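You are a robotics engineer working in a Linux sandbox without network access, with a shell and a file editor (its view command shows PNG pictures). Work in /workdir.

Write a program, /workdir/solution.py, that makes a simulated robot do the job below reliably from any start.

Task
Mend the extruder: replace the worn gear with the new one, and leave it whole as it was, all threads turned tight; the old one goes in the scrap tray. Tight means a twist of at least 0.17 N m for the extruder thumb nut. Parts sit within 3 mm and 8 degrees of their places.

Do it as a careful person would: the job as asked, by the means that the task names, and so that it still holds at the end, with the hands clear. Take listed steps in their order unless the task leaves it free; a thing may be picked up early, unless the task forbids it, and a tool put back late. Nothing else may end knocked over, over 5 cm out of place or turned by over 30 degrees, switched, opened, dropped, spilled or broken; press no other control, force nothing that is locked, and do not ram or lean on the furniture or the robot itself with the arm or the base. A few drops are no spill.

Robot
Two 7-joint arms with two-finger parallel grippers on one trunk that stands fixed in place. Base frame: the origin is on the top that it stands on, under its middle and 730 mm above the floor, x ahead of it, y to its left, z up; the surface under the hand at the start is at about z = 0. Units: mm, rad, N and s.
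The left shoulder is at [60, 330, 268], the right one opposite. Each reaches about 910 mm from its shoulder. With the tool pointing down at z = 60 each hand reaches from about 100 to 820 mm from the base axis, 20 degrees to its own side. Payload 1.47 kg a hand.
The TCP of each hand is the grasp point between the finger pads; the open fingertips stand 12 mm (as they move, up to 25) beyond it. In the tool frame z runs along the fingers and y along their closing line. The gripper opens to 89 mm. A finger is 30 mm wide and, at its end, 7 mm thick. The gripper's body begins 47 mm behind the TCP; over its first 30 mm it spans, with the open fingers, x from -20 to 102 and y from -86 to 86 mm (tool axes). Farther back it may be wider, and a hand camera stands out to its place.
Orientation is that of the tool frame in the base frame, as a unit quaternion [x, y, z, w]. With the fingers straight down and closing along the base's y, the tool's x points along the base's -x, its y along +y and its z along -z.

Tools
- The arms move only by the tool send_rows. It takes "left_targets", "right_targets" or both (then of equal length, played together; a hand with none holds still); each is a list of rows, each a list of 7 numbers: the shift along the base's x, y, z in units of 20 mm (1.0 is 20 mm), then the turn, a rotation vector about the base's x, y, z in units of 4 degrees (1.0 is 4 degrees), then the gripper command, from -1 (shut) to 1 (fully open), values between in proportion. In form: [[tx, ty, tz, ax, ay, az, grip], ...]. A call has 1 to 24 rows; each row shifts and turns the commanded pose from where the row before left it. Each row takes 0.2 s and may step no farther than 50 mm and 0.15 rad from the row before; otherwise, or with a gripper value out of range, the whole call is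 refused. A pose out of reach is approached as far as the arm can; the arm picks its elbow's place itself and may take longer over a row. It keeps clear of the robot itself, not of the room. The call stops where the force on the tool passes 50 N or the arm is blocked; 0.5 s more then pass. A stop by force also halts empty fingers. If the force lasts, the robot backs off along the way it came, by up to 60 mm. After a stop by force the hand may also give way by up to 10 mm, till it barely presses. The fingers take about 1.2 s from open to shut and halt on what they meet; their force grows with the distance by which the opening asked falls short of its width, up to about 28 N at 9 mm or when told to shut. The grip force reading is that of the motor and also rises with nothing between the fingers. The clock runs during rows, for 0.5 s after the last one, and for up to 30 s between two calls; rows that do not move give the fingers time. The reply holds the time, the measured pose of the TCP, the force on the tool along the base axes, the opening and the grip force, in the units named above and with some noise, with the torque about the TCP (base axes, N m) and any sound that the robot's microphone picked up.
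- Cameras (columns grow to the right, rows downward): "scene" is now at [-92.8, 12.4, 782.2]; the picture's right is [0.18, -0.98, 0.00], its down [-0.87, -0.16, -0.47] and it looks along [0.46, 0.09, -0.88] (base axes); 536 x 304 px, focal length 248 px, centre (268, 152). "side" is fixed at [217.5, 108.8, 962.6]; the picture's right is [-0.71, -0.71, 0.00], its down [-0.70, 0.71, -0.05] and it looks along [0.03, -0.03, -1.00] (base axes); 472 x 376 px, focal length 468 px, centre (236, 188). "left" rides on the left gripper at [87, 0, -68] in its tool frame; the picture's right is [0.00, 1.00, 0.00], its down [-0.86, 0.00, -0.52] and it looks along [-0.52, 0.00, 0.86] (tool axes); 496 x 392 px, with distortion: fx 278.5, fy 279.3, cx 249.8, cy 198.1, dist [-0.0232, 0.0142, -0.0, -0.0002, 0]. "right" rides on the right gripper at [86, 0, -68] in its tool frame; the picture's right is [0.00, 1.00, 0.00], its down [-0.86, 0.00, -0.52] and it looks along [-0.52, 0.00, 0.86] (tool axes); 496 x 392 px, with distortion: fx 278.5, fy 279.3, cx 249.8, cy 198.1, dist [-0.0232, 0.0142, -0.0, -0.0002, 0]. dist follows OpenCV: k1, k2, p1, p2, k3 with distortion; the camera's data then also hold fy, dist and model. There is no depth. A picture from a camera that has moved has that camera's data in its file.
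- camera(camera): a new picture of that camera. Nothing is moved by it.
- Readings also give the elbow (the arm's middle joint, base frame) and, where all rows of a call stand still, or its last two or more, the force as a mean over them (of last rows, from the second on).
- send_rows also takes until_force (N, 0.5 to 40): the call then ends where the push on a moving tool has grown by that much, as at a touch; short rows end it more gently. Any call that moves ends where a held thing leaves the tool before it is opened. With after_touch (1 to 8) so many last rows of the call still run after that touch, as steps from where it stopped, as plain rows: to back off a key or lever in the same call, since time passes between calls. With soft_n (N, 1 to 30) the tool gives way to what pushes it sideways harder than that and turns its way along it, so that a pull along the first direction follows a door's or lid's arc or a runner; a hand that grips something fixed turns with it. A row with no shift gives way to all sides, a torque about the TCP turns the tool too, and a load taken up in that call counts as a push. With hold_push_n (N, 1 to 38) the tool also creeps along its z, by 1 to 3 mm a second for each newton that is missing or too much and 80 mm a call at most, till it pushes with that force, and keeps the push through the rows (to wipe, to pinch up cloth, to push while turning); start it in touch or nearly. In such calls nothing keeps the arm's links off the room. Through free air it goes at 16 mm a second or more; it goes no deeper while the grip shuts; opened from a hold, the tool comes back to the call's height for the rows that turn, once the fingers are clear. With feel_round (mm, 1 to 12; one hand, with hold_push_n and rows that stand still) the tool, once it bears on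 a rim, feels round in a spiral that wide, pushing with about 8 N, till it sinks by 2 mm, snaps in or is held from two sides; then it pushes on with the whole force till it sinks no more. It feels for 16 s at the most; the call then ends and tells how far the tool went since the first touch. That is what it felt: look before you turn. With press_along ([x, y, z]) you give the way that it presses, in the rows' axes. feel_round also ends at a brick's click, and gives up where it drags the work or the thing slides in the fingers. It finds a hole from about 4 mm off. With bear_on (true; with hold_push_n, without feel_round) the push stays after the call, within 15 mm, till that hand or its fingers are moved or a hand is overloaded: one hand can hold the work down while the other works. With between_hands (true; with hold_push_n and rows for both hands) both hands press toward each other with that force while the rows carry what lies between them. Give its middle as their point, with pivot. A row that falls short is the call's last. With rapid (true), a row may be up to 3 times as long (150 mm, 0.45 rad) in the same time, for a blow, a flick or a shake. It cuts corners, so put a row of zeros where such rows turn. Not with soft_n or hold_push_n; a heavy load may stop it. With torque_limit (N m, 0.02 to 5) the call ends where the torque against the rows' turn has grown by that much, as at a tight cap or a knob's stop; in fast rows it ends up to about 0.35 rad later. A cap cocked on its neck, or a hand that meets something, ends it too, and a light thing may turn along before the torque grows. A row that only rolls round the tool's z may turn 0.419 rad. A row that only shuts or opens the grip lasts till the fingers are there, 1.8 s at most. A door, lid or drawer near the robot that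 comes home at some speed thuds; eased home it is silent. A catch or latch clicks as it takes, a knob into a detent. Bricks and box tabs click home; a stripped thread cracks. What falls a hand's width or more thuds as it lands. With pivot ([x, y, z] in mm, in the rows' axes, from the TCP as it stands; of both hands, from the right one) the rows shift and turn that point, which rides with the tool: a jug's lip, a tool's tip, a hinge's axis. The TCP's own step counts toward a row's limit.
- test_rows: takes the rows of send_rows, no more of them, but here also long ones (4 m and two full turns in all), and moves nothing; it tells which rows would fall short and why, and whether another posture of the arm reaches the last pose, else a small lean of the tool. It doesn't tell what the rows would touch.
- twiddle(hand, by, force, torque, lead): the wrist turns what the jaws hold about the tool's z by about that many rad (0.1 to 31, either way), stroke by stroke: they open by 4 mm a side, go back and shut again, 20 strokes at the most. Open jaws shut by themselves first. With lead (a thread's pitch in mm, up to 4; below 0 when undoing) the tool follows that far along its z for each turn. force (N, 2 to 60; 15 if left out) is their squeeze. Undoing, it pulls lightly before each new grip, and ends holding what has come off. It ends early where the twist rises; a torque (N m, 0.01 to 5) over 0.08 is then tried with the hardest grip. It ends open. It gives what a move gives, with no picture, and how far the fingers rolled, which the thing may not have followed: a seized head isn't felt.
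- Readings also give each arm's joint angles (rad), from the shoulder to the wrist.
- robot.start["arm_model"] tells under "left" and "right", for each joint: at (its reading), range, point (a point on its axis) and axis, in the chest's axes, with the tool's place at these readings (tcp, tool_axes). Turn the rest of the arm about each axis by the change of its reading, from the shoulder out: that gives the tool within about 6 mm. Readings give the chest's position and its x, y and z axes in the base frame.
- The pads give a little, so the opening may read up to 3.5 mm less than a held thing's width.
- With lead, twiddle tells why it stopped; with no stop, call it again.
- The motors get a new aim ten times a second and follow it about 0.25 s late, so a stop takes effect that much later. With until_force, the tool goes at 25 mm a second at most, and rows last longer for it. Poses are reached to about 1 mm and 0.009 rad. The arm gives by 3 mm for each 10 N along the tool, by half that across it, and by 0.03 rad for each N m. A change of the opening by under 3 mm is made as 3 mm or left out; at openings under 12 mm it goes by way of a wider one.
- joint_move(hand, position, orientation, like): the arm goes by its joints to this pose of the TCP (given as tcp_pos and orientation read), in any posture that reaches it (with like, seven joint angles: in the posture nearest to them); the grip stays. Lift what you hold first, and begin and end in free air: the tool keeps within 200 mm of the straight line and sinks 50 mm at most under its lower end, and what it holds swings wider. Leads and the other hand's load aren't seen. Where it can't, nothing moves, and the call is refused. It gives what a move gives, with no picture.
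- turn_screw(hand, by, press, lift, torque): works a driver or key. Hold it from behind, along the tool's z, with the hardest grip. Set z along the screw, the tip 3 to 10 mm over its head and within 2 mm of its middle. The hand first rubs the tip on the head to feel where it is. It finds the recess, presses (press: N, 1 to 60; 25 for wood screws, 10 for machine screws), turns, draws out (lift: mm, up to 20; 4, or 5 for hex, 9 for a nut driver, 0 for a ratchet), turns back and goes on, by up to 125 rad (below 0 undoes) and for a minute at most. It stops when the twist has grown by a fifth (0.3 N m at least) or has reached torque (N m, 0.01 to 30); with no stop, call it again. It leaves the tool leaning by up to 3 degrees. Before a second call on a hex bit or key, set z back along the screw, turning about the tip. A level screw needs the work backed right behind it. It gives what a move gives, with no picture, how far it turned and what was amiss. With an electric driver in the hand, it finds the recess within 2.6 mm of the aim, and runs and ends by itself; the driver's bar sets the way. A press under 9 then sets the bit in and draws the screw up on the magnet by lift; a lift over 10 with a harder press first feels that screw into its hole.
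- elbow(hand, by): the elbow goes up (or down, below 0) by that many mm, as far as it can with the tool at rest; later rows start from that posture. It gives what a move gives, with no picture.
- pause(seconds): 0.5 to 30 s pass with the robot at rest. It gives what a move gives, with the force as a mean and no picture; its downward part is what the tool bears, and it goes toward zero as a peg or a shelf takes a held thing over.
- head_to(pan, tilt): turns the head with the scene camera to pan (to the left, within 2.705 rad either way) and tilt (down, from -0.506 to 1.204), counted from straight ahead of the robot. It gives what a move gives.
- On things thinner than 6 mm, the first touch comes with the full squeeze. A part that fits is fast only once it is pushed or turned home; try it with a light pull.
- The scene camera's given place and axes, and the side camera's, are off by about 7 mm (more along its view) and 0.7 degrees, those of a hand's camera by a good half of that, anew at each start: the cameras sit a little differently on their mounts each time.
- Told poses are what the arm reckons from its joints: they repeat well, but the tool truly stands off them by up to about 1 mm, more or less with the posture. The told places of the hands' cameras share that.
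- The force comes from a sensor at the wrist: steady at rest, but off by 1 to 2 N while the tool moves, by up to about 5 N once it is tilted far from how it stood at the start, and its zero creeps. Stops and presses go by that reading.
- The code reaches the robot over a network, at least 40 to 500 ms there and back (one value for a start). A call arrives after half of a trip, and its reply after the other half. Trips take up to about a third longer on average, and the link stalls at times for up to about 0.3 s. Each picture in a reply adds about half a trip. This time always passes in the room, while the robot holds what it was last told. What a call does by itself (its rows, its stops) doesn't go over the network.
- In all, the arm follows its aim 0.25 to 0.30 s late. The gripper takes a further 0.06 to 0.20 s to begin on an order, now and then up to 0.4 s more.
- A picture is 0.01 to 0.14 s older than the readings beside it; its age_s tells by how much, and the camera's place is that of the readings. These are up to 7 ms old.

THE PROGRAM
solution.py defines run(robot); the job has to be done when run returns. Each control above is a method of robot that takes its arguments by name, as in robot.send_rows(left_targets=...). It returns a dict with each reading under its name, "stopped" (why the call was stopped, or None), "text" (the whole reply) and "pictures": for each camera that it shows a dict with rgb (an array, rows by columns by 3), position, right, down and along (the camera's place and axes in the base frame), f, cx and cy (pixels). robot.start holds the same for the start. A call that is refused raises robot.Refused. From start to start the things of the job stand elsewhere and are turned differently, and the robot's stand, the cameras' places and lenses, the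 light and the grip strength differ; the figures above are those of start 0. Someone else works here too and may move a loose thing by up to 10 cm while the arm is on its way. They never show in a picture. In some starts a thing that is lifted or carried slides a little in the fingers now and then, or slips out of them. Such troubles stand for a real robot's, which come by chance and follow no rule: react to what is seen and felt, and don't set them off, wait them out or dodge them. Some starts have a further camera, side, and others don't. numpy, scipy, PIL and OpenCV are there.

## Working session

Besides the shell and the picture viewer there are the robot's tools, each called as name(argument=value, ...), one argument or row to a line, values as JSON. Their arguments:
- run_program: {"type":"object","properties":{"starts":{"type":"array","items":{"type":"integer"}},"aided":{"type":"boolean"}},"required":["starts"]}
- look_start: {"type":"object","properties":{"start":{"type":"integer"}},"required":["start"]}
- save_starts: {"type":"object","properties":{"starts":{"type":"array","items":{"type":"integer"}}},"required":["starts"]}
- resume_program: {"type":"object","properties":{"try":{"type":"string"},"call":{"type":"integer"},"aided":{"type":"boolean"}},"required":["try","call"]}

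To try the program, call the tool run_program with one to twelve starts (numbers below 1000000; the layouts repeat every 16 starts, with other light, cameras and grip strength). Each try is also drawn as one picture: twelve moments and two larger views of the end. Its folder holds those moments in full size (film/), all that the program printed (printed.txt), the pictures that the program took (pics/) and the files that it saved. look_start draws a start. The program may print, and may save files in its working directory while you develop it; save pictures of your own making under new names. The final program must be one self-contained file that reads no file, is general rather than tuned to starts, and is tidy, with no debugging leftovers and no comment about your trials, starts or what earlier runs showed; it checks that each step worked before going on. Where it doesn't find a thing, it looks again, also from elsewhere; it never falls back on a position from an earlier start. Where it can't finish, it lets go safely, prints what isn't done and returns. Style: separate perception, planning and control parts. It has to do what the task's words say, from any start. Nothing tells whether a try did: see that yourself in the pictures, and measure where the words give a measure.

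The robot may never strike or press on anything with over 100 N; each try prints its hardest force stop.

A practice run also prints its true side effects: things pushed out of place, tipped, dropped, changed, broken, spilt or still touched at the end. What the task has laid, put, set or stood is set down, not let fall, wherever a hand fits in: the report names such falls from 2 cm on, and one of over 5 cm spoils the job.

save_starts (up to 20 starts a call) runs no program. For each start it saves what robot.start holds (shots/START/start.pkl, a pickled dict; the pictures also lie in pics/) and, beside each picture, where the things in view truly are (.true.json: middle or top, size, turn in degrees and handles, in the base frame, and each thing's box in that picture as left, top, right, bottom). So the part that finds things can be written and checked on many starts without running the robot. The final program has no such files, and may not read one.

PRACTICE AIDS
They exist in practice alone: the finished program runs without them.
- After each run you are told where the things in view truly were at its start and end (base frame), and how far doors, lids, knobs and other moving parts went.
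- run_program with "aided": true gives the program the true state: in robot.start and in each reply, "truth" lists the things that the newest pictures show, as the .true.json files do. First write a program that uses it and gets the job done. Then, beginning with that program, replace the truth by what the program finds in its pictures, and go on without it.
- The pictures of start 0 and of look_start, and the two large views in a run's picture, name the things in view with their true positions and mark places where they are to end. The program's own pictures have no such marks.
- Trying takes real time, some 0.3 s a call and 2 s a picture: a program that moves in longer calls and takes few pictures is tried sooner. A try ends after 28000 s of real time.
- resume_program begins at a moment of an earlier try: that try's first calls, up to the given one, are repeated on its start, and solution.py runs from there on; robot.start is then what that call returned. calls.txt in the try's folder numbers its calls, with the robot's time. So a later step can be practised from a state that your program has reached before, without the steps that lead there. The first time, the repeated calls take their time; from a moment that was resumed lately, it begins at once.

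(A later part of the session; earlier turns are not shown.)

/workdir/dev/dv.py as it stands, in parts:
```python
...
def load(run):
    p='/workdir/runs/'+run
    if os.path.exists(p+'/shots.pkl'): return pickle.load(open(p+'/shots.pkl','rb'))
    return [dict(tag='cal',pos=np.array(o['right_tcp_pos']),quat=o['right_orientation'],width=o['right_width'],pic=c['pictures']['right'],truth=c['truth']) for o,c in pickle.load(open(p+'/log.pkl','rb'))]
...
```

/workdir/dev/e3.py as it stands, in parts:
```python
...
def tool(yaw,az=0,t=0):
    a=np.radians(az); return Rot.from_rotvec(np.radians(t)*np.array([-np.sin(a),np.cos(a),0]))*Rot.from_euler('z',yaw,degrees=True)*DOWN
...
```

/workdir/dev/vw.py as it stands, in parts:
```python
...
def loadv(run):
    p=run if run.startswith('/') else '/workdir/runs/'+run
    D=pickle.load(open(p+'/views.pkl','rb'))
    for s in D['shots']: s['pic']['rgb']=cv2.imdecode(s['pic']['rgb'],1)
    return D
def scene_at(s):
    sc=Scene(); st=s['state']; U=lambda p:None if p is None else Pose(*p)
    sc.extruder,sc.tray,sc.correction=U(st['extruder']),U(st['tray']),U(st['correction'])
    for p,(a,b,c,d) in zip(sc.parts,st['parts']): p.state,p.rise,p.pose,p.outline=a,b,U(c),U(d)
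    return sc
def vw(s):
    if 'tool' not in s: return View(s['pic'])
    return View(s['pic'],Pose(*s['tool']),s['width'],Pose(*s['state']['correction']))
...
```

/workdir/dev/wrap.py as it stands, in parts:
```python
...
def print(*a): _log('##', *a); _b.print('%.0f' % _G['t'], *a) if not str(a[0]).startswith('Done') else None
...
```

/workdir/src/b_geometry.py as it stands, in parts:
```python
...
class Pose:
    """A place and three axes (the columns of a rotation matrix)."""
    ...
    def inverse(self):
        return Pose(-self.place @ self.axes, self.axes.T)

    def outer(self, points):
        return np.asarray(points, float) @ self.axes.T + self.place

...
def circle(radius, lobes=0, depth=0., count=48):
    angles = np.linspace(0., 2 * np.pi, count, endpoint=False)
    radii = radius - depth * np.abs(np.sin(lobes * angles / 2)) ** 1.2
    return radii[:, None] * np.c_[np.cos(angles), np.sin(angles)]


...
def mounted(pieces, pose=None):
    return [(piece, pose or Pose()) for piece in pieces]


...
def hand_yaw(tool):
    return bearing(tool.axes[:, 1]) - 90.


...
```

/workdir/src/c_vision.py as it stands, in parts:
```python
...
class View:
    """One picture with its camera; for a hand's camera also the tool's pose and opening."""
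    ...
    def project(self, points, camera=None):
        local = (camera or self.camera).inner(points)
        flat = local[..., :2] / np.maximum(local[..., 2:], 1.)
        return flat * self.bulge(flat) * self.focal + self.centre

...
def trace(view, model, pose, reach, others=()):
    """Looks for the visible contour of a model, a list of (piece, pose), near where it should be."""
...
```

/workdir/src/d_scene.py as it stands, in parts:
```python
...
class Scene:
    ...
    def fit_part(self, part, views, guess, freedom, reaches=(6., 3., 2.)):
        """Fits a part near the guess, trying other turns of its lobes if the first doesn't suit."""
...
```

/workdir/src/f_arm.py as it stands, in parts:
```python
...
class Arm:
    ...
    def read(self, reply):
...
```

```bash
cd /workdir; ls runs | tail -8; for s in 0 2 6 12; do echo "== $s"; grep -E "outline|##" runs/010_start$s/log.txt | sed -e 's/  */ /g' | grep -v "Done" | cut -c1-170; done
```

```text
009_start6
009_start7
009_start8
009_start9
010_start0
010_start12
010_start2
010_start6
== 0
 67 73.9 outline spinner 1.00/37 [ -0.9 -0.6 -20.3] y-174.7 t1.3 change [-0.6 0.1 0.6] y1.2 t1.3 TRUE [281. 130. 109.] y-84 t2
 86 91.1 ## Setback: the extruder was not where it had been.
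 136 175.9 outline thumb nut 1 0.99/73 [ 0.1 0.7 -22.5] y-172.4 t0.9 change [-0.4 -0.1 0.4] y5.9 t1.1 TRUE [268. 98. 104.] y26 t0
 189 263.0 outline thumb nut 2 0.97/79 [ 0.7 -1.4 -22.6] y-26.1 t1.4 change [0.5 0.2 0.6] y0.9 t1.1 TRUE [268. 172. 104.] y31 t0
 210 284.3 outline cover 0.92/76 [ -0.4 -0.5 -22.9] y-179.9 t0.5 change [ 0.3 -0. -0.5] y-0.1 t0.5 TRUE [269. 133. 89.] y-92 t0
 230 308.2 outline worn gear 0.68/19 [ 1.4 -0.4 -25.9] y180.0 t0.4 change [-0.1 0. 0. ] y-0.0 t0.3 TRUE [269. 134. 71.] y-92 t0
 295 373.1 outline new gear 0.91/56 [ -1.1 -1.3 -26.6] y90.2 t1.8 change [-0.1 0.4 -0.4] y-0.0 t1.8 TRUE [429. 22. 10.] y-52 t0
 299 378.1 outline new gear 0.96/55 [ -0. -0.5 -27. ] y90.1 t2.1 change [ 0.8 -1.1 -0.4] y-0.0 t0.4 TRUE [267. 135. 123.] y-114 t0
 301 379.1 outline new gear 0.91/55 [ -0.3 -0.6 -27.3] y90.1 t3.0 change [ 0.7 -0.9 -0.7] y-0.0 t1.3 TRUE [268. 135. 118.] y-114 t0
 320 403.5 outline cover 1.00/150 [ -0.6 -0.5 -23.1] y179.7 t0.3 change [ 0.4 0. -0.5] y-0.0 t0.2 TRUE [ 520. -242. 4.] y-90 t0
 324 409.6 outline cover 0.97/151 [ -0.7 -0.7 -23.3] y179.8 t0.3 change [ 0.1 0.2 -0.2] y0.1 t0.3 TRUE [268. 135. 127.] y-91 t0
 326 410.5 outline cover 0.97/151 [ -0.4 -0.2 -23.1] y179.9 t0.3 change [-0.2 -0.3 -0. ] y0.2 t0.4 TRUE [269. 134. 112.] y-91 t0
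 343 429.6 outline thumb nut 1 1.00/73 [ 0.7 -0.5 -22.9] y45.5 t0.5 change [ 0.3 -0.4 0.5] y0.3 t0.4 TRUE [390. 68. 7.] y44 t0
 347 434.0 outline thumb nut 1 1.00/73 [ 0.5 -0.8 -23.3] y45.8 t0.6 change [-0.3 -0. -0.4] y0.3 t0.2 TRUE [267. 98. 126.] y44 t0
 349 434.9 outline thumb nut 1 1.00/75 [ 0.4 -0.6 -23.3] y46.2 t0.7 change [-0.3 0.2 -0.4] y0.7 t0.3 TRUE [268. 98. 114.] y44 t0
 408 530.5 outline thumb nut 2 1.00/74 [ 0.2 0.5 -22.5] y75.5 t0.5 change [ 0.2 -0.8 0.9] y0.2 t0.3 TRUE [398. 200. 7.] y34 t0
 412 535.1 outline thumb nut 2 1.00/74 [ -0. 0.3 -22.8] y74.9 t0.4 change [-0.2 0.2 -0.3] y-0.6 t0.4 TRUE [270. 171. 127.] y43 t0
 414 536.0 outline thumb nut 2 1.00/73 [ 0. 0.5 -22.8] y74.7 t0.4 change [-0. 0.2 -0.3] y-0.7 t0.2 TRUE [270. 170. 115.] y43 t0
 475 633.1 outline spinner 1.00/35 [ -0. -0.4 -20.5] y-180.0 t0.3 change [-0.2 0. 0.2] y0.1 t0.3 TRUE [410. 130. 8.] y-84 t0
 479 637.8 outline spinner 1.00/48 [ -0.9 -0.8 -21.1] y-179.6 t1.1 change [ 0.9 0.4 -0.5] y0.4 t1.3 TRUE [268. 134. 129.] y-92 t0
 481 638.7 outline spinner 1.00/44 [ -0.4 -0.6 -21.3] y-180.0 t1.0 change [ 0.4 0.2 -0.7] y0.0 t1.2 TRUE [269. 133. 116.] y-92 t0
 530 689.6 ## The extruder is mended.
== 2
 65 81.6 ## Setback: the right hand was stopped on its way (stopped in row 1 (left hand): the force on the tool passed its limit at 55 N (the readings are from after the 
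 98 129.3 outline spinner 0.83/47 [ 0.6 -1.5 -21.7] y3.7 t1.6 change [-0.7 -0. -0.9] y1.2 t1.5 TRUE [276. 129. 107.] y-90 t1
 153 220.6 outline thumb nut 1 1.00/75 [ -1.1 0.9 -23.2] y-41.6 t0.4 change [ 0. 0.1 -0. ] y-5.5 t0.8 TRUE [273. 93. 105.] y28 t0
 211 319.3 outline thumb nut 2 0.95/81 [ -1. -1.6 -23.4] y-147.2 t0.5 change [ 0.2 -0.1 -0.3] y0.5 t0.7 TRUE [276. 164. 104.] y21 t0
 232 342.9 outline cover 0.99/73 [ -0.1 1.2 -23.2] y-179.8 t0.5 change [ 0.4 0.1 -0.7] y0.1 t0.2 TRUE [274. 129. 89.] y-92 t0
 253 368.1 outline worn gear 0.65/26 [ 0.5 1.6 -26.9] y-179.6 t2.3 change [ 0.2 -0.2 -0.1] y-0.0 t2.0 TRUE [274. 129. 72.] y-92 t0
 278 393.4 outline new gear 0.84/56 [-11. 1.2 -19.9] y1.8 t88.4 change [-0.5 0.2 0.6] y0.0 t2.3 TRUE [341. 2. 8.] y0 t90
 308 430.0 outline new gear 0.88/56 [ -0.2 0.9 -26. ] y-179.7 t1.8 change [-0.5 -0.1 0.6] y-0.0 t1.8 TRUE [424. 19. 10.] y-113 t0
 312 435.4 outline new gear 0.91/55 [ -1.7 0.9 -25.5] y-179.6 t2.8 change [ 1.5 -0. 0.4] y0.0 t1.0 TRUE [275. 127. 124.] y156 t0
 319 445.6 ## Setback: the new gear slid in the fingers.
 331 458.2 outline new gear 0.88/58 [ -0.3 1.3 -26.3] y150.2 t1.8 change [-0.4 -0.4 0.6] y-0.0 t2.0 TRUE [431. 20. 10.] y-143 t0
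 335 463.7 outline new gear 0.93/57 [ -2.4 1. -25.2] y150.2 t2.6 change [1.7 1.3 1. ] y-0.0 t1.0 TRUE [276. 127. 125.] y125 t0
 342 473.8 ## Setback: the new gear slid in the fingers.
 354 486.5 outline new gear 0.84/68 [ 0. 1.7 -26. ] y-149.9 t2.2 change [-0.1 -0.2 0. ] y-0.0 t2.4 TRUE [430. 20. 10.] y-143 t0
 358 491.6 outline new gear 0.97/62 [ -1.1 1.5 -26.1] y-149.9 t2.5 change [ 1. -0.3 -0.2] y0.0 t1.0 TRUE [276. 128. 124.] y-175 t0
 360 492.7 outline new gear 0.93/60 [ -1.2 1.2 -26.1] y-149.9 t2.9 change [ 1.3 -0.2 -0.1] y0.0 t1.3 TRUE [275. 127. 117.] y-175 t0
 379 533.9 outline cover 1.00/149 [ -0.1 1.1 -23.5] y-179.6 t0.3 change [ 0.3 0. -0.5] y0.0 t0.3 TRUE [ 471. -238. 4.] y-90 t0
 383 539.9 outline cover 0.98/149 [ -0.2 1.1 -23.5] y-179.6 t0.4 change [ 0.1 -0. -0. ] y-0.0 t0.1 TRUE [274. 128. 127.] y-92 t0
 385 541.0 outline cover 0.97/149 [ -0.6 1.3 -23.8] y-179.7 t0.4 change [ 0.5 -0.2 -0.3] y-0.2 t0.1 TRUE [274. 127. 112.] y-92 t0
 402 561.0 outline thumb nut 1 1.00/71 [ 0.9 1.2 -22.6] y-75.1 t0.2 change [0.1 0.9 0.9] y0.2 t0.2 TRUE [401. 71. 7.] y18 t0
 406 565.6 outline thumb nut 1 1.00/72 [ 0.6 1. -22.5] y-74.8 t0.4 change [ 0.2 -0.3 0.1] y0.3 t0.3 TRUE [273. 92. 127.] y13 t0
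 408 566.8 outline thumb nut 1 0.99/75 [ 0.7 1.5 -22.5] y-74.8 t0.4 change [-0.3 -0.1 0.1] y0.2 t0.3 TRUE [273. 91. 114.] y13 t0
 478 673.0 outline thumb nut 2 0.99/79 [ 1. 1. -22.7] y89.6 t0.5 change [ 0. -0.2 0.2] y-0.3 t0.5 TRUE [401. 192. 7.] y2 t0
 482 677.7 outline thumb nut 2 1.00/75 [ 0.5 0.2 -23. ] y90.1 t0.7 change [-0.8 0.5 -0.3] y0.5 t0.5 TRUE [276. 162. 127.] y-2 t0
 484 678.9 outline thumb nut 2 1.00/79 [ 0.6 0.5 -23.1] y90.4 t0.7 change [-0.5 0.4 -0.4] y0.7 t0.6 TRUE [277. 162. 114.] y-2 t0
 564 796.5 outline spinner 0.74/47 [ 0.7 -1. -20.1] y0.8 t1.1 change [ 0.4 -0.1 0.4] y0.7 t1.2 TRUE [398. 132. 8.] y-56 t0
 568 801.4 outline spinner 0.87/45 [ 0.8 -0.9 -20.5] y0.3 t2.1 change [ 0.1 0.1 -0.4] y-0.5 t1.0 TRUE [275. 125. 130.] y-93 t0
 570 802.5 outline spinner 0.86/44 [ 0.9 -0.9 -21. ] y0.1 t2.2 change [ 0.2 0.2 -0.9] y-0.7 t1.1 TRUE [275. 125. 116.] y-93 t0
 618 858.7 ## The extruder is mended.
== 6
 100 99.1 outline spinner 0.96/47 [ -0.7 1. -21.6] y-179.3 t1.0 change [ 1.1 0.1 -1.1] y-0.1 t1.0 TRUE [150. 50. 103.] y-73 t0
 160 202.6 outline thumb nut 1 0.99/77 [ 1.7 -0.6 -23.2] y-146.9 t0.8 change [-0.1 0.1 0.1] y0.5 t0.6 TRUE [158. 15. 104.] y47 t0
 217 309.1 outline thumb nut 2 0.99/74 [ -0.3 0.5 -23.2] y104.3 t1.2 change [-0. -0. 0.] y0.6 t1.0 TRUE [139. 85. 104.] y50 t0
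 238 334.5 outline cover 0.99/74 [ 0.5 1. -22.7] y179.8 t0.4 change [ 0.1 0. -0.3] y-0.0 t0.2 TRUE [149. 49. 89.] y-74 t0
 259 360.3 outline worn gear 0.77/22 [ 1.8 0.5 -26.5] y-179.8 t1.3 change [ 0.4 -0. -0.3] y-0.0 t1.4 TRUE [149. 49. 73.] y-73 t0
 284 386.8 outline new gear 0.89/61 [ -0.2 0.3 -26.3] y-119.8 t1.0 change [-0.2 0.2 0.3] y0.0 t1.2 TRUE [243. -21. 19.] y26 t1
 288 391.4 outline new gear 0.90/62 [ -1. 0.4 -26.5] y-119.8 t1.4 change [ 0.3 -0.7 -0.2] y-0.0 t0.8 TRUE [149. 49. 125.] y12 t1
 290 392.7 outline new gear 0.89/61 [ -1.1 0.7 -26.5] y-119.8 t1.5 change [ 0.1 -0.9 -0.1] y-0.0 t0.8 TRUE [149. 49. 119.] y12 t1
 307 416.4 outline cover 1.00/150 [ -0. 0.9 -23.1] y179.7 t0.1 change [ 0.1 -0. -0.2] y-0.0 t0.1 TRUE [370. 119. 4.] y-61 t0
 311 422.2 outline cover 0.99/150 [ -0.2 0.6 -23. ] y179.8 t0.4 change [0.1 0.3 0.1] y0.1 t0.2 TRUE [150. 48. 127.] y-73 t0
 313 423.5 outline cover 0.95/150 [ -0.3 1.1 -23. ] y179.7 t0.2 change [ 0.2 -0.3 0.1] y-0.0 t0.1 TRUE [149. 50. 112.] y-73 t0
 332 463.2 outline thumb nut 1 1.00/72 [ 1.5 0.6 -22.1] y-75.3 t1.8 change [0.2 0.8 0.8] y-0.1 t1.7 TRUE [280. 149. 7.] y33 t0
 336 468.4 outline thumb nut 1 1.00/74 [ 0.4 0.7 -22.8] y-75.1 t2.0 change [-0.5 -1.1 -0.7] y0.2 t0.4 TRUE [162. 14. 126.] y32 t0
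 338 469.7 outline thumb nut 1 1.00/72 [ 0.9 1. -22.6] y-75.1 t2.0 change [-0.5 -0.5 -0.5] y0.1 t0.2 TRUE [162. 14. 115.] y32 t0
 401 574.1 ## Setback: the thumb nut 2 was not where it had been.
 423 598.8 outline thumb nut 2 0.92/79 [ -0.5 -1. -22.4] y58.4 t1.4 change [ 0.6 -1. 1.1] y-0.4 t1.4 TRUE [393. 98. 7.] y50 t0
 427 604.5 outline thumb nut 2 0.95/78 [ -1. -0.5 -22.9] y58.1 t1.7 change [ 0.2 0.7 -0.5] y-0.3 t0.5 TRUE [142. 84. 127.] y75 t0
 429 606.0 outline thumb nut 2 0.96/78 [ -1. -0.5 -23.2] y58.1 t1.6 change [ 0.2 0.7 -0.8] y-0.3 t0.3 TRUE [143. 83. 115.] y75 t0
 485 707.9 outline spinner 0.97/36 [ -1.1 -1.1 -21.5] y34.3 t4.4 change [-0.6 -0.1 -0.5] y50.1 t4.3 TRUE [270. 78. 8.] y-91 t0
 489 713.0 outline spinner 0.97/35 [ -1.8 -0.8 -21.9] y38.6 t5.4 change [-0.4 0.6 -0.5] y4.3 t1.1 TRUE [153. 50. 129.] y-73 t0
 491 714.2 outline spinner 0.97/35 [ -2. -0.9 -21.5] y38.6 t5.0 change [-0.6 0.7 -0.1] y4.4 t0.6 TRUE [153. 50. 117.] y-73 t0
 524 760.6 ## The extruder is mended.
== 12
 59 59.5 outline spinner 1.00/47 [ -0.2 -1.2 -20.1] y-179.1 t1.2 change [-0.2 0. 0.2] y0.7 t1.1 TRUE [279. 127. 103.] y-90 t0
 117 157.0 outline thumb nut 1 0.97/77 [ 0.9 0.5 -22.9] y172.2 t0.3 change [ 0.1 -0. -0.1] y-1.6 t0.2 TRUE [280. 91. 104.] y27 t0
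 178 254.8 outline thumb nut 2 1.00/81 [ -0.1 -1.6 -23. ] y-31.0 t3.2 change [0.3 0.2 0.2] y0.1 t3.1 TRUE [279. 162. 104.] y35 t3
 198 276.0 outline cover 0.83/76 [ 0.1 -0.6 -22.7] y178.3 t1.0 change [ 0.1 0.1 -0.3] y0.1 t0.9 TRUE [279. 127. 87.] y-89 t0
 219 302.2 outline worn gear 0.68/22 [ 2.2 -1. -26. ] y179.7 t0.4 change [ 0.1 0. -0.1] y0.0 t0.4 TRUE [279. 127. 72.] y-87 t0
 582 394.1 ## Setback: the right hand was stopped on its way (out of reach).
 604 416.5 ## Setback: the new gear was not where it had been.
 626 439.8 outline new gear 0.93/56 [ 0.8 0.3 -25.6] y-179.9 t1.8 change [-0.8 -0.1 0.9] y-0.0 t1.8 TRUE [203. 58. 10.] y112 t0
 630 444.7 outline new gear 0.89/56 [ 1.6 -0.5 -25.7] y-179.9 t2.0 change [-0.7 0.9 -0.1] y0.0 t0.7 TRUE [280. 128. 126.] y23 t0
 632 445.7 outline new gear 0.88/58 [ 0.9 -1.1 -25.5] y-179.9 t2.4 change [-0. 1.4 0.1] y0.0 t1.3 TRUE [280. 128. 120.] y23 t0
 651 471.4 outline cover 0.99/151 [ -0.9 -1.3 -24.3] y179.7 t0.4 change [ 0.8 0.1 -1.1] y-0.1 t0.6 TRUE [ 491. -269. 4.] y-120 t0
 655 478.0 outline cover 0.79/151 [ -1.4 -0.5 -24.6] y179.8 t0.4 change [ 0.4 -0.8 -0.3] y0.1 t0.1 TRUE [278. 126. 127.] y-89 t0
 657 479.0 outline cover 0.82/152 [ -1.5 -0.7 -24.2] y179.6 t0.4 change [ 0.6 -0.7 0.2] y-0.1 t0.3 TRUE [278. 125. 112.] y-89 t0
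 676 505.4 outline thumb nut 1 1.00/72 [ 0. -1.3 -22.9] y14.1 t0.4 change [ 0.1 -0.1 0.1] y-0.2 t0.4 TRUE [409. 191. 7.] y22 t0
 680 510.2 outline thumb nut 1 1.00/72 [ 0.2 -1.3 -23.1] y14.7 t0.7 change [ 0.2 -0. -0.2] y0.7 t0.2 TRUE [279. 90. 127.] y16 t0
 682 511.2 outline thumb nut 1 1.00/72 [ 0.2 -1.2 -23.3] y14.6 t0.7 change [ 0.2 0.1 -0.4] y0.5 t0.3 TRUE [279. 90. 114.] y16 t0
 748 615.2 outline thumb nut 2 0.95/80 [ 0.5 -1.3 -23.1] y-29.9 t0.1 change [-0. -0. -0.] y0.1 t0.1 TRUE [410. 50. 7.] y30 t0
 752 620.0 outline thumb nut 2 1.00/81 [ 0.2 -1.4 -23.3] y-30.2 t0.3 change [-0.1 -0.3 -0.2] y-0.3 t0.1 TRUE [277. 162. 127.] y31 t0
 754 621.0 outline thumb nut 2 0.97/80 [ 0.1 -1.1 -23.1] y-29.5 t0.7 change [-0.3 -0. 0. ] y0.5 t0.6 TRUE [278. 161. 114.] y31 t0
 822 726.2 outline spinner 1.00/47 [ 0. -1.1 -20.6] y179.7 t1.6 change [ 0.4 0.1 -0.4] y0.3 t1.5 TRUE [410. 122. 8.] y-90 t0
 826 730.7 outline spinner 1.00/47 [ -0.5 -1.1 -21.2] y-179.8 t1.8 change [ 0.5 0. -0.6] y0.4 t0.3 TRUE [278. 125. 130.] y-89 t0
 828 731.7 outline spinner 1.00/47 [ -0.5 -0.6 -21.1] y179.7 t1.5 change [ 0.5 -0.5 -0.4] y-0.0 t0.3 TRUE [278. 126. 115.] y-89 t0
 853 761.1 ## Setback: the worn gear was not where it had been.
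 865 772.7 ## The extruder is mended.
```

```bash
cd /workdir; cat src/c_vision*
```

```text
# ======================================================================================
# Perception: pictures, and the fitting of shapes to them
# ======================================================================================

CELL = 2.
GRID = np.stack(np.broadcast_arrays(np.arange(20., 680., CELL)[:, None], np.arange(-420., 520., CELL), 0.), -1)
COLOUR_LEVEL = {'blue': 0.16, 'green': 0.14, 'red': 0.3, 'orange': 0.3, 'brass': 0.42}
PATCH_LEVELS = {'blue': (0.14, 0.22), 'green': (0.12, 0.2), 'red': (0.27, 0.42), 'orange': (0.42, 0.56),
                'brass': (0.4, 0.58), 'white': (2.55, 2.75), 'dark': (-2.4, -2.2)}


def ramp(values, low, high):
    return np.clip((values - low) / (high - low), 0., 1.)


def balanced(rgb):
    """The picture, smoothed a little, with its greys made neutral and of a fixed brightness."""
    image = cv2.GaussianBlur(rgb.astype(np.float32), (0, 0), 0.6)
    pixels = image[::4, ::4].reshape(-1, 3)
    high, low = pixels.max(1), pixels.min(1)
    greys = pixels[(high - low < 0.2 * high) & (high > 70) & (high < 245)]
    if len(greys) < 100:
        return image
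    cast = np.median(greys / greys.mean(1, keepdims=True), 0)
    return (image / cast * 160. / np.clip(np.median(greys), 110., 200.)).astype(np.float32)


def colour_score(image, colour):
    """How much each pixel is of that colour, from 0 to about 1."""
    r, g, b = np.moveaxis(image, -1, 0)
    if colour == 'blue':
        return ((b - np.maximum(r, g)) / (b + 20.)).clip(0.)
    if colour == 'green':
        return ((g - np.maximum(r, b)) / (g + 20.)).clip(0.)
    if colour == 'white':
        return np.log(np.minimum(np.minimum(r, g), b) + 20.) / 2
    if colour == 'dark':
        return -np.log(np.maximum(np.maximum(r, g), b) + 20.) / 2
    strength = ((r - b) / (r + 15.)).clip(0.)
    hue = (g - b) / np.maximum(r - b, 1.)
    if colour == 'red':
        return strength * ramp(hue, 0.22, 0.12)
    if colour == 'orange':
        return strength * ramp(hue, 0.12, 0.24) * ramp(hue, 0.58, 0.48)
    return strength * ramp(hue, 0.44, 0.54) * ramp(hue, 1.1, 0.9)


class View:
    """One picture with its camera; for a hand's camera also the tool's pose and opening."""

    def __init__(self, picture, tool=None, opening=0., correction=None):
        self.image = balanced(picture['rgb'])
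        axes = Rotation.from_matrix(np.array([picture[key] for key in ('right', 'down', 'along')]).T)
        self.told = Pose(picture['position'], axes.as_matrix())
        self.camera = self.told @ (correction or Pose())
        self.focal = np.array([picture['f'], picture.get('fy', picture['f'])], float)
        self.centre = np.array([picture['cx'], picture['cy']], float)
        self.radial = np.array(picture.get('dist', (0., 0.))[:2], float)
        self.tool, self.opening = tool, round(opening * 2) / 2
        self.scores = {}

    def score(self, colour):
        if colour not in self.scores:
            self.scores[colour] = colour_score(self.image, colour).astype(np.float32)
        return self.scores[colour]

    def bulge(self, flat):
        square = np.minimum((flat ** 2).sum(-1, keepdims=True), 2.)
        return 1. + self.radial[0] * square + self.radial[1] * square ** 2

    def project(self, points, camera=None):
        local = (camera or self.camera).inner(points)
        flat = local[..., :2] / np.maximum(local[..., 2:], 1.)
        return flat * self.bulge(flat) * self.focal + self.centre

    def on_level(self, pixels, z):
        """Where the rays through these pixels meet the height z."""
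        seen = (np.asarray(pixels, float) - self.centre) / self.focal
        flat = seen / self.bulge(seen / self.bulge(seen))
        rays = np.concatenate([flat, np.ones_like(flat[..., :1])], -1) @ self.camera.axes.T
        return self.camera.place + rays * (z - self.camera.place[2]) / np.minimum(rays[..., 2:], -0.02)

    def shows(self, points, border=3.):
        """Which of the points lie in the picture and not behind a finger."""
        pixels = self.project(points)
        shown = ((pixels > border) & (pixels < np.array(self.image.shape[1::-1]) - 1 - border)).all(-1)
        if self.tool is not None:
            local, eye = self.tool.inner(points), self.tool.inner(self.camera.place)
            for piece in finger_pieces(self.opening):
                shown &= ~piece.hides(local, eye, 1.)
        return shown

    def sample(self, plane, pixels):
        pixels = np.asarray(pixels, np.float32)
        return cv2.remap(plane, pixels[..., 0], pixels[..., 1], cv2.INTER_LINEAR, borderMode=cv2.BORDER_REPLICATE)

    def plan(self, plane, z, solids=()):
        """A picture plane redrawn on the grid at height z, and the cells that no finger or solid hides."""
        clear = np.ones(self.image.shape[:2], np.uint8)
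        fingers = [] if self.tool is None else mounted(finger_pieces(self.opening), self.tool)
        for piece, pose in [*fingers, *solids]:
            corners = pose.outer(piece.corners)
            if self.camera.inner(corners)[:, 2].min() > 5.:
                cv2.fillConvexPoly(clear, cv2.convexHull(self.project(corners).astype(np.int32)), 0)
        clear = cv2.erode(clear, np.ones((7, 7), np.uint8), borderValue=0)
        pixels = self.project(GRID + z * UP)
        return self.sample(plane, pixels), self.sample(clear, pixels) > 0


def find_edges(view, colour, pixels, normals, reach):
    """Along each normal, the offset in pixels at which the colour ends; nan where it doesn't."""
    steps = np.arange(-reach - 2., reach + 2.01, 0.5)
    line = pixels[:, None] + normals[:, None] * steps[:, None]
    score, rgb = view.sample(view.score(colour), line), view.sample(view.image, line)
    inside, drop = score[:, :-8], score[:, :-8] - score[:, 8:]
    slope = np.linalg.norm(rgb[:, 5:-3] - rgb[:, 3:-5], axis=2)
    if colour in COLOUR_LEVEL:
        plausible = (inside > COLOUR_LEVEL[colour]) & (drop > 0.25 * inside)
    else:
        plausible = drop > (0.02 if colour == 'white' else 0.12)
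    strength = np.sqrt(slope * drop.clip(0.)) * plausible * np.exp(-0.5 * (steps[4:-4] / reach) ** 2)
    rows, best = np.arange(len(pixels)), strength.argmax(1)
    middle = best.clip(1, strength.shape[1] - 2)
    before, peak, after = (strength[rows, middle + k] for k in (-1, 0, 1))
    fine = 0.25 * (before - after) / np.minimum(before - 2 * peak + after, -1e-9)
    return np.where((peak > 0) & (best == middle), steps[4:-4][middle] + fine.clip(-0.25, 0.25), np.nan)


@dataclass
class Edges:
    """Points of a model's contour in one view, and where the picture has them."""
    view: View
    points: np.ndarray
    normals: np.ndarray
    found: np.ndarray
    colours: np.ndarray

    def misses(self, pose, camera=None):
        return ((self.view.project(pose.outer(self.points), camera) - self.found) * self.normals).sum(1)


def trace(view, model, pose, reach, others=()):
    """Looks for the visible contour of a model, a list of (piece, pose), near where it should be."""
    eye = view.camera.place
    scene = [(piece, pose @ mount) for piece, mount in model] + list(others)
    gathered = [(np.zeros((0, 3)), np.zeros((0, 2)), np.zeros((0, 2)), np.zeros(0, str))]
    for piece, placed in scene[:len(model)]:
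        if piece.colour is None:
            continue
        points, tangents, outward = piece.contour(placed.inner(eye))
        points, tangents, outward = placed.outer(points), tangents @ placed.axes.T, outward @ placed.axes.T
        clear = view.shows(points + 0.7 * outward, reach + 3.)
        for other, where in scene:
            if (other, where) != (piece, placed) and clear.any():
                touching = isinstance(piece, Hole) and np.allclose(where.place, placed.place)
                clear &= ~other.hides(where.inner(points), where.inner(eye), -0.3 if touching else 0.8)
        if not clear.any():
            continue
        points, tangents, outward = points[clear], tangents[clear], outward[clear]
        pixels = view.project(points)
        normals = unit(view.project(points + 0.1 * tangents) - pixels)[:, ::-1] * [1., -1.]
        normals *= np.sign(((view.project(points + 0.1 * outward) - pixels) * normals).sum(1, keepdims=True) + 1e-9)
        offsets = find_edges(view, piece.colour, pixels, normals, reach)
        gathered.append((pose.inner(points), normals, pixels + normals * offsets[:, None],
                         np.full(len(points), piece.colour)))
    return Edges(view, *map(np.concatenate, zip(*gathered)))


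@dataclass
class Fit:
    pose: Pose
    support: float
    count: int
    correction: Pose = None

    @property
    def good(self):
        return self.count >= 12 and self.support >= 0.6

    @property
    def merit(self):
        return self.count * (2 * self.support - 1)


def fit(views, model, pose, freedom, reaches=(6., 3., 2.), others=(), camera_freedom=(0.,) * 6):
    """Moves the model until its contour lies on the pictures' edges.

    freedom is how far the pose may be off, along and about its own axes; camera_freedom is the same
    for the camera on its mount. The support is the share of the contour that the pictures bear out.
    """
    spread = np.array([*freedom, *camera_freedom], float)
    free = spread > 0
    start, mount = pose, views[0].told.inverse() @ views[0].camera
    correction, values = mount, np.zeros(free.sum())

    def unpack(values):
        step = np.zeros(12)
        step[free] = values * spread[free]
        return start.nudged(step[:6]), mount.nudged(step[6:])

    def misses(edges, pose, correction):
        return np.concatenate([e.misses(pose, e.view.told @ correction) for e in edges])

    def cost(values, edges, weights):
        return np.r_[weights * np.nan_to_num(misses(edges, *unpack(values))), 2. * values]

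    for reach in reaches:
        edges = [trace(view, model, pose, reach, others) for view in views]
        for _ in range(3 if free.any() else 0):
            weights = np.nan_to_num(1. / np.hypot(1., misses(edges, pose, correction) / (0.25 * reach)))
            here = cost(values, edges, weights)
            slopes = np.array([cost(values + d, edges, weights) - here for d in 0.01 * np.eye(len(values))]) / 0.01
            values = values - np.linalg.solve(slopes @ slopes.T, slopes @ here)
            pose, correction = unpack(values)
        for view in views:
            view.camera = view.told @ correction
    off = np.abs(misses(edges, pose, correction))
    return Fit(pose, float((off < 1.2).sum() / max(len(off), 1)), len(off), correction)


def scan(view, colour, z, length, width, allowed=True, solids=(), most=3):
    """The places at height z that look most like a patch of that colour and size, best first."""
    low, high = PATCH_LEVELS[colour]
    plan, seen = view.plan(ramp(view.score(colour), low, high), z, solids)
    plan = np.where(seen, plan, np.median(plan[seen]) if seen.any() else 0.).astype(np.float32)
    rim = 0.15 * width + 6.
    size = int((np.hypot(length, width) / 2 + rim) / CELL) + 2
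    steps = np.arange(-size, size + 1) * CELL
    offsets = np.stack(np.broadcast_arrays(steps[:, None], steps, 0.), -1)
    yaws = np.arange(0., 180., 6.) if length > width else [0.]
    scores = []
    for yaw in yaws:
        beyond = (np.abs(offsets @ turn(UP, yaw))[..., :2] - [length / 2, width / 2]).max(-1)
        inside, around = beyond < 0, (beyond >= 0) & (beyond < rim)
        scores.append(cv2.filter2D(plan, -1, (inside / inside.sum() - around / around.sum()).astype(np.float32)))
    best, which = np.max(scores, 0) * allowed, np.argmax(scores, 0)
    found = []
    while len(found) < most and best.max() > 0.17:
        cell = np.unravel_index(best.argmax(), best.shape)
        found.append(upright(GRID[cell] + z * UP, yaws[which[cell]]))
        best[np.linalg.norm(GRID - GRID[cell], axis=-1) < 0.9 * width] = 0.
    return found


def teeth_side(views, pose):
    """Which half of a gear shows the stripes of its teeth: 1 for +z, -1 for -z, 0 if unclear."""
    angles = np.radians(np.arange(-50., 50.1))
    window = np.cos(1.8 * angles) ** 2
    waves = np.exp(1j * np.array([[20.], [22.], [24.]]) * angles) * window / window.sum()
    energy = {1: 1e-6, -1: 1e-6}
    for view in views:
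        around = angles + np.radians(bearing(pose.inner(view.camera.place)))
        for side in energy:
            heights = side * np.arange(2., 7.6, 0.5)[:, None]
            band = pose.outer(np.stack(np.broadcast_arrays(8.6 * np.cos(around), 8.6 * np.sin(around), heights), -1))
            if view.shows(band.reshape(-1, 3)).mean() < 0.98:
                return 0
            light = np.log(view.sample(view.image, view.project(band)).sum(-1) + 30.).mean(0)
            energy[side] += (np.abs(waves @ (light - np.polyval(np.polyfit(angles, light, 2), angles))) ** 2).mean()
    return int(energy[1] > 5 * energy[-1]) - int(energy[-1] > 5 * energy[1])
```

```bash
cd /workdir; cat dev/vw.py; grep -n "look" runs/010_start2/log.txt | awk '$2>=305 && $2<=362' | cut -c1-60 | tr '\n' ';'
```

```text
# usage: vw.py cols scale crop|- run:idx ...   (draws stored looks with the believed scene)
exec(open('/workdir/dev/dv.py').read())
def loadv(run):
    p=run if run.startswith('/') else '/workdir/runs/'+run
    D=pickle.load(open(p+'/views.pkl','rb'))
    for s in D['shots']: s['pic']['rgb']=cv2.imdecode(s['pic']['rgb'],1)
    return D
def scene_at(s):
    sc=Scene(); st=s['state']; U=lambda p:None if p is None else Pose(*p)
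    sc.extruder,sc.tray,sc.correction=U(st['extruder']),U(st['tray']),U(st['correction'])
    for p,(a,b,c,d) in zip(sc.parts,st['parts']): p.state,p.rise,p.pose,p.outline=a,b,U(c),U(d)
    return sc
def vw(s):
    if 'tool' not in s: return View(s['pic'])
    return View(s['pic'],Pose(*s['tool']),s['width'],Pose(*s['state']['correction']))
if __name__=='__main__':
    cols,sc=int(sys.argv[1]),float(sys.argv[2]); crop=None if sys.argv[3]=='-' else eval(sys.argv[3]); ims=[]; C={}
    for a in sys.argv[4:]:
        r,idx=a.rsplit(':',1); D=C.setdefault(r,None) or loadv(r); C[r]=D
        for i in idx.split(','):
            im=draw(vw(D['shots'][int(i)]),sc=sc,crop=crop,tag='%s:%s'%(r[-7:],i)); ims.append(im if not ims else cv2.resize(im,ims[0].shape[1::-1]))
    sheet(ims,cols)
406: 308  430.0 look 45;413: 312  435.4 look 46;424: 319  445.6 look 47;432: 324  450.2 look 48;435: 326  452.1 look 49;443: 331  458.2 look 50;450: 335  463.7 look 51;461: 342  473.8 look 52;469: 347  478.6 look 53;472: 349  480.5 look 54;480: 354  486.5 look 55;487: 358  491.6 look 56;491: 360  492.7 look 57;
```

```bash
cd /workdir; cat dev/dv.py; cat > dev/t_out.py <<'E'
exec(open('/workdir/dev/vw.py').read().split("if __name__")[0])
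run=sys.argv[1]; D=loadv(run); ims=[]
pi=int(sys.argv[2])
for i in map(int,sys.argv[3].split(',')):
    s=D['shots'][i]; sc=scene_at(s); v=vw(s); p=sc.parts[pi]
    guess=p.outline or p.pose
    f=sc.fit_part(p,[v],v.tool@guess,(3.,3.,3.,6.,6.,3.))
    e=trace(v,mounted(p.shape.pieces),f.pose,2.,[])
    c=v.project(f.pose.place).astype(int); x0,y0=248-50,c[1]//20*20-40; k=5
    im=cv2.resize(s['pic']['rgb'][y0:y0+100,x0:x0+100],None,fx=k,fy=k,interpolation=cv2.INTER_CUBIC).copy()
    for q in v.project(f.pose.outer(e.points)): cv2.circle(im,(int((q[0]-x0+.5)*k),int((q[1]-y0+.5)*k)),1,(0,0,255),-1)
    for q in e.found:
        if np.isfinite(q).all(): cv2.circle(im,(int((q[0]-x0+.5)*k),int((q[1]-y0+.5)*k)),1,(0,255,0),-1)
    print(i,(v.tool.inverse()@f.pose).place.round(1),f.support,f.count,y0, s['pic'].get('age_s'), (v.tool.inverse()@v.told).place.round(2))
    ims.append(im)
Image.fromarray(np.hstack(ims)).save('/workdir/m.png')
E
python3 dev/t_out.py 010_start2 5 45,46,50,51
```

```text
import pickle,glob,sys,os,time
src=''.join(open(f).read()+'\n\n' for f in sorted(glob.glob('/workdir/src/[a-z]_*.py')))
exec(compile(src,'solution','exec'))
np.set_printoptions(suppress=True,precision=2,linewidth=200)
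def load(run):
    p='/workdir/runs/'+run
    if os.path.exists(p+'/shots.pkl'): return pickle.load(open(p+'/shots.pkl','rb'))
    return [dict(tag='cal',pos=np.array(o['right_tcp_pos']),quat=o['right_orientation'],width=o['right_width'],pic=c['pictures']['right'],truth=c['truth']) for o,c in pickle.load(open(p+'/log.pkl','rb'))]
def view(s,corr=None):
    if s.get('pos') is None: return View(s['pic'])
    return View(s['pic'],Pose(s['pos'],Rotation.from_quat(s['quat']).as_matrix()),s['width'],corr)
def truth(s,name):
    return [t for t in s['truth'] if name in t['name']]
def draw(v,edges=None,pose=None,sc=3,crop=None,tag='',fingers=False,pts=None):
    im=np.uint8(v.image.clip(0,255))[...,::-1]; im=cv2.resize(im,None,fx=sc,fy=sc,interpolation=cv2.INTER_CUBIC)
    P=lambda q:tuple(int(round(x)) for x in (np.array(q)+0.5)*sc-0.5)
    if edges is not None:
        px=v.project(pose.outer(edges.points)); m=edges.misses(pose)
        for q,f,d in zip(px,edges.found,m):
            cv2.circle(im,P(q),1,(0,255,0) if abs(d)<1.2 else (255,0,255),-1)
            if d==d and abs(d)>=1.2: cv2.line(im,P(q),P(f),(0,255,255),1)
    if pts is not None:
        for q in v.project(pts): cv2.circle(im,P(q),1,(0,255,255),-1)
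    if fingers:
        for pc in finger_pieces(v.opening):
            for z in (pc.bottom,pc.top):
                q=v.project(v.tool.outer(np.c_[pc.outline,np.full(len(pc.outline),z)])); cv2.polylines(im,[np.array([P(a) for a in q.clip(-999,999)])],True,(0,255,255),1)
    im=cv2.rotate(im,cv2.ROTATE_180)
    if crop: x0,y0,x1,y1=[int(c*sc) for c in crop]; im=im[y0:y1,x0:x1].copy()
    cv2.putText(im,tag,(4,im.shape[0]-6),0,0.5,(0,0,255),1); return im
def sheet(ims,cols,name='/workdir/m.png'):
    ims=list(ims)
    while len(ims)%cols: ims.append(np.zeros_like(ims[0]))
    cv2.imwrite(name,np.vstack([np.hstack(ims[i:i+cols]) for i in range(0,len(ims),cols)]))
45 [-0.2 -0.8 25.9] 0.8727272727272727 55 200 0.038 [ 87.5   -0.68 -68.11]
46 [-1.7 -0.9 25.5] 0.9090909090909091 55 200 0.029 [ 85.61  -1.02 -67.8 ]
50 [-0.  -1.1 26. ] 0.8947368421052632 57 200 0.032 [ 87.86  -1.13 -67.88]
51 [-2.4 -1.  25.2] 0.9298245614035088 57 200 0.023 [ 85.51  -1.07 -68.54]Traceback (most recent call last):
  File "/workdir/dev/t_out.py", line 16, in <module>
    Image.fromarray(np.hstack(ims)).save('/workdir/m.png')
    ^^^^^
NameError: name 'Image' is not defined
```

View /workdir/m.png

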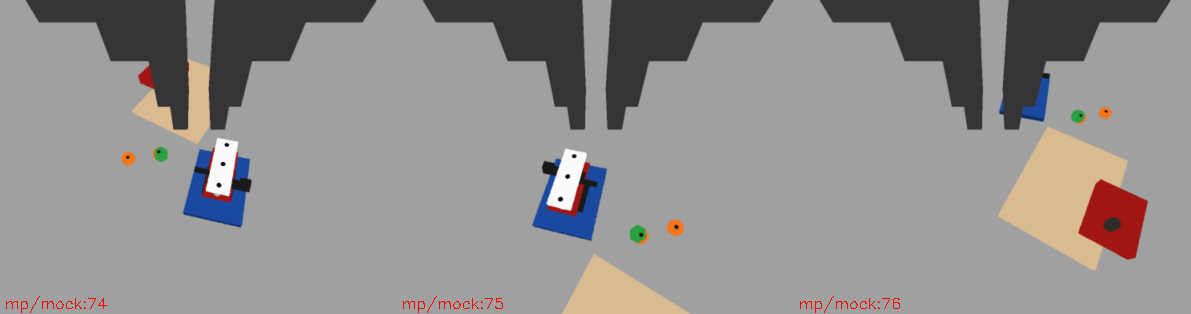

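```bash
cd /workdir; f=$(ls runs/*/log.pkl | head -1); python3 - <<E
import pickle,numpy as np
L=pickle.load(open("$f",'rb'))
o,c=L[1]
print(list(c.keys())); print(c['text'][:600])
for o,c in L[:6]: print(np.array(o['right_tcp_pos']), c.get('right_tcp_pos'), c['pictures']['right']['position'], o['time'], c.get('time'))
E
```

```text
['stopped', 'text', 'taken', 'truth', 'pictures']
taken
[278.7 127.6 229.9] None [204.8 170.1 298. ] 2.5 None
[279.1 127.2 229.9] None [355.   83.7 297.9] 4.8 None
[279.3 127.1 145.2] None [355.3  83.6 213.2] 6.7 None
[279.1 127.3 144.6] None [204.7 170.3 212.1] 9.1 None
[279.2 127.3 144.8] None [280.5 213.5 213. ] 10.4 None
[279.1 127.8 144.2] None [280.2 214.  212.2] 17.2 None
```

```bash
cd /workdir; cat > dev/t_mount.py <<'E'
exec(open('/workdir/dev/vw.py').read().split("if __name__")[0])
for run in sys.argv[1:]:
    D=loadv(run); R=[]
    for s in D['shots']:
        if 'tool' in s:
            v=vw(s); m=v.tool.inverse()@v.told
            R.append([*m.place,*Rotation.from_matrix(m.axes).as_rotvec(degrees=True)])
    R=np.array(R); print(run,np.median(R,0),R.std(0),np.abs(R-np.median(R,0)).max(0))
p=D['shots'][3]['pic']; print({k:(np.array(x).tolist()) for k,x in p.items() if k!='rgb'})
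for n in (0,2,6,12):
    S=pickle.load(open('/workdir/shots/%d/start.pkl'%n,'rb')); t=Pose(S['right_tcp_pos'],Rotation.from_quat(S['right_orientation']).as_matrix())
    m=t.inverse()@View(S['pictures']['right']).told; print(n,m.place,Rotation.from_matrix(m.axes).as_rotvec(degrees=True),S['right_orientation'])
E
python3 dev/t_mount.py 010_start0 010_start2 010_start6 010_start12
```

```text
010_start0 [ 87.9    0.51 -67.88 -24.4  -24.48  87.6 ] [1.   0.83 0.25 0.09 0.09 0.07] [2.91 2.12 1.14 0.34 0.29 0.25]
010_start2 [ 85.73  -0.98 -67.9  -24.47 -24.38  87.52] [0.97 1.05 0.29 0.08 0.07 0.06] [2.27 3.27 1.16 0.25 0.21 0.16]
010_start6 [ 87.22  -0.77 -67.9  -24.41 -24.41  87.63] [0.9  0.84 0.26 0.07 0.07 0.09] [2.22 2.16 0.91 0.15 0.17 0.5 ]
010_start12 [ 86.39   0.86 -67.86 -24.44 -24.42  87.53] [0.66 0.85 0.23 0.08 0.08 0.06] [1.47 2.13 0.84 0.19 0.18 0.21]
{'position': [282.8, 281.4, 387.6], 'right': [1.0, 0.005, 0.0048], 'down': [0.0018, -0.8545, 0.5195], 'along': [0.0067, -0.5194, -0.8545], 'f': 278.5, 'cx': 249.8, 'cy': 198.1, 'fy': 279.3, 'dist': [-0.0232, 0.0142, -0.0, -0.0002, 0.0], 'model': 'radial', 'age_s': 0.049}
0 [ 86.2   1.5 -68. ] [-24.26 -24.41  87.66] [0.0, 1.0, 0.0, 0.0]
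2 [ 87.63  -1.04 -68.13] [-24.37 -24.48  87.44] [0.001, 1.0, 0.001, -0.001]
6 [ 87.57   0.55 -67.78] [-24.4  -24.39  87.54] [0.002, 1.0, 0.0, 0.001]
12 [ 85.4   -0.47 -67.9 ] [-24.36 -24.41  87.49] [0.001, 1.0, 0.0, 0.0]
```

```bash
cd /workdir; cat > dev/t_mount.py <<'E'
exec(open('/workdir/dev/vw.py').read().split("if __name__")[0])
for run in sys.argv[1:]:
    D=loadv(run); A=[];B=[];V=[]
    for s in D['shots']:
        if 'tool' in s:
            v=vw(s); A.append(np.c_[v.tool.axes,np.eye(3)][:2]); B.append((v.told.place-v.tool.place)[:2]); V.append((s['call'],v))
    x=np.linalg.lstsq(np.vstack(A)[:,[0,1,3,4]],np.concatenate(B)-np.vstack(A)[:,2]*-68,rcond=None)[0]
    r=(np.concatenate(B)-np.vstack(A)[:,2]*-68-np.vstack(A)[:,[0,1,3,4]]@x).reshape(-1,2)
    print(run,x,r.std(0),np.abs(r).max(0))
for (c,v),q in list(zip(V,r))[10:40:2]: print(c,v.tool.place,round(hand_yaw(v.tool)),(v.tool.inverse()@v.told).place,q)
E
python3 dev/t_mount.py 010_start0 010_start6 010_start12 010_start2
```

```text
010_start0 [86.59 -0.01  0.58  1.42] [0.21 0.18] [0.53 0.56]
010_start6 [86.52 -0.02 -1.14  0.61] [0.31 0.27] [1.74 1.03]
010_start12 [86.59 -0.02  1.07 -0.38] [0.24 0.22] [0.61 0.61]
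010_start2 [86.52  0.02 -1.31 -0.85] [0.22 0.2 ] [0.66 0.68]
36 [342.    2.6 150.4] -150 [ 84.66   0.38 -67.91] [-0.12 -0.39]
43 [277.4 125.8 150.6] -90 [ 85.7   -1.69 -67.8 ] [-0.4   0.03]
71 [276.7 126.1 149.5] -270 [ 87.31   1.19 -68.37] [0.14 0.06]
98 [275.6 128.3 128.5] 87 [ 87.58   1.38 -67.57] [-0.1  -0.14]
111 [275.2  92.4 150.3] -243 [ 87.19   1.66 -67.77] [ 0.15 -0.49]
153 [272.4  92.9 128.4] -110 [ 85.27  -0.87 -67.62] [ 0.06 -0.04]
165 [276.4 164.9 150.2] -123 [ 85.03  -0.77 -67.62] [-0.16  0.04]
211 [275.9 163.6 127. ] -221 [ 85.95   1.26 -67.66] [0.06 0.29]
223 [274.9 128.3 150.4] -93 [ 85.66  -1.06 -67.67] [0.18 0.05]
232 [273.  127.6 111.6] -92 [ 85.62  -1.11 -67.92] [ 0.14 -0.01]
244 [273.4 128.5 149.6] -92 [ 85.62  -0.99 -68.04] [ 0.27 -0.02]
253 [273.3 127.5  98.4] -92 [ 85.5   -1.2  -68.06] [ 0.06 -0.12]
264 [ 320.8 -117.9   85.1] -150 [ 84.79   0.06 -67.88] [-0.16 -0.06]
271 [342.3  13.2 149.8] -91 [ 85.59  -1.14 -67.88] [ 0.14 -0.07]
278 [340.8  11.7  28.6] -90 [ 85.5   -1.24 -68.14] [ 0.05 -0.16]
```

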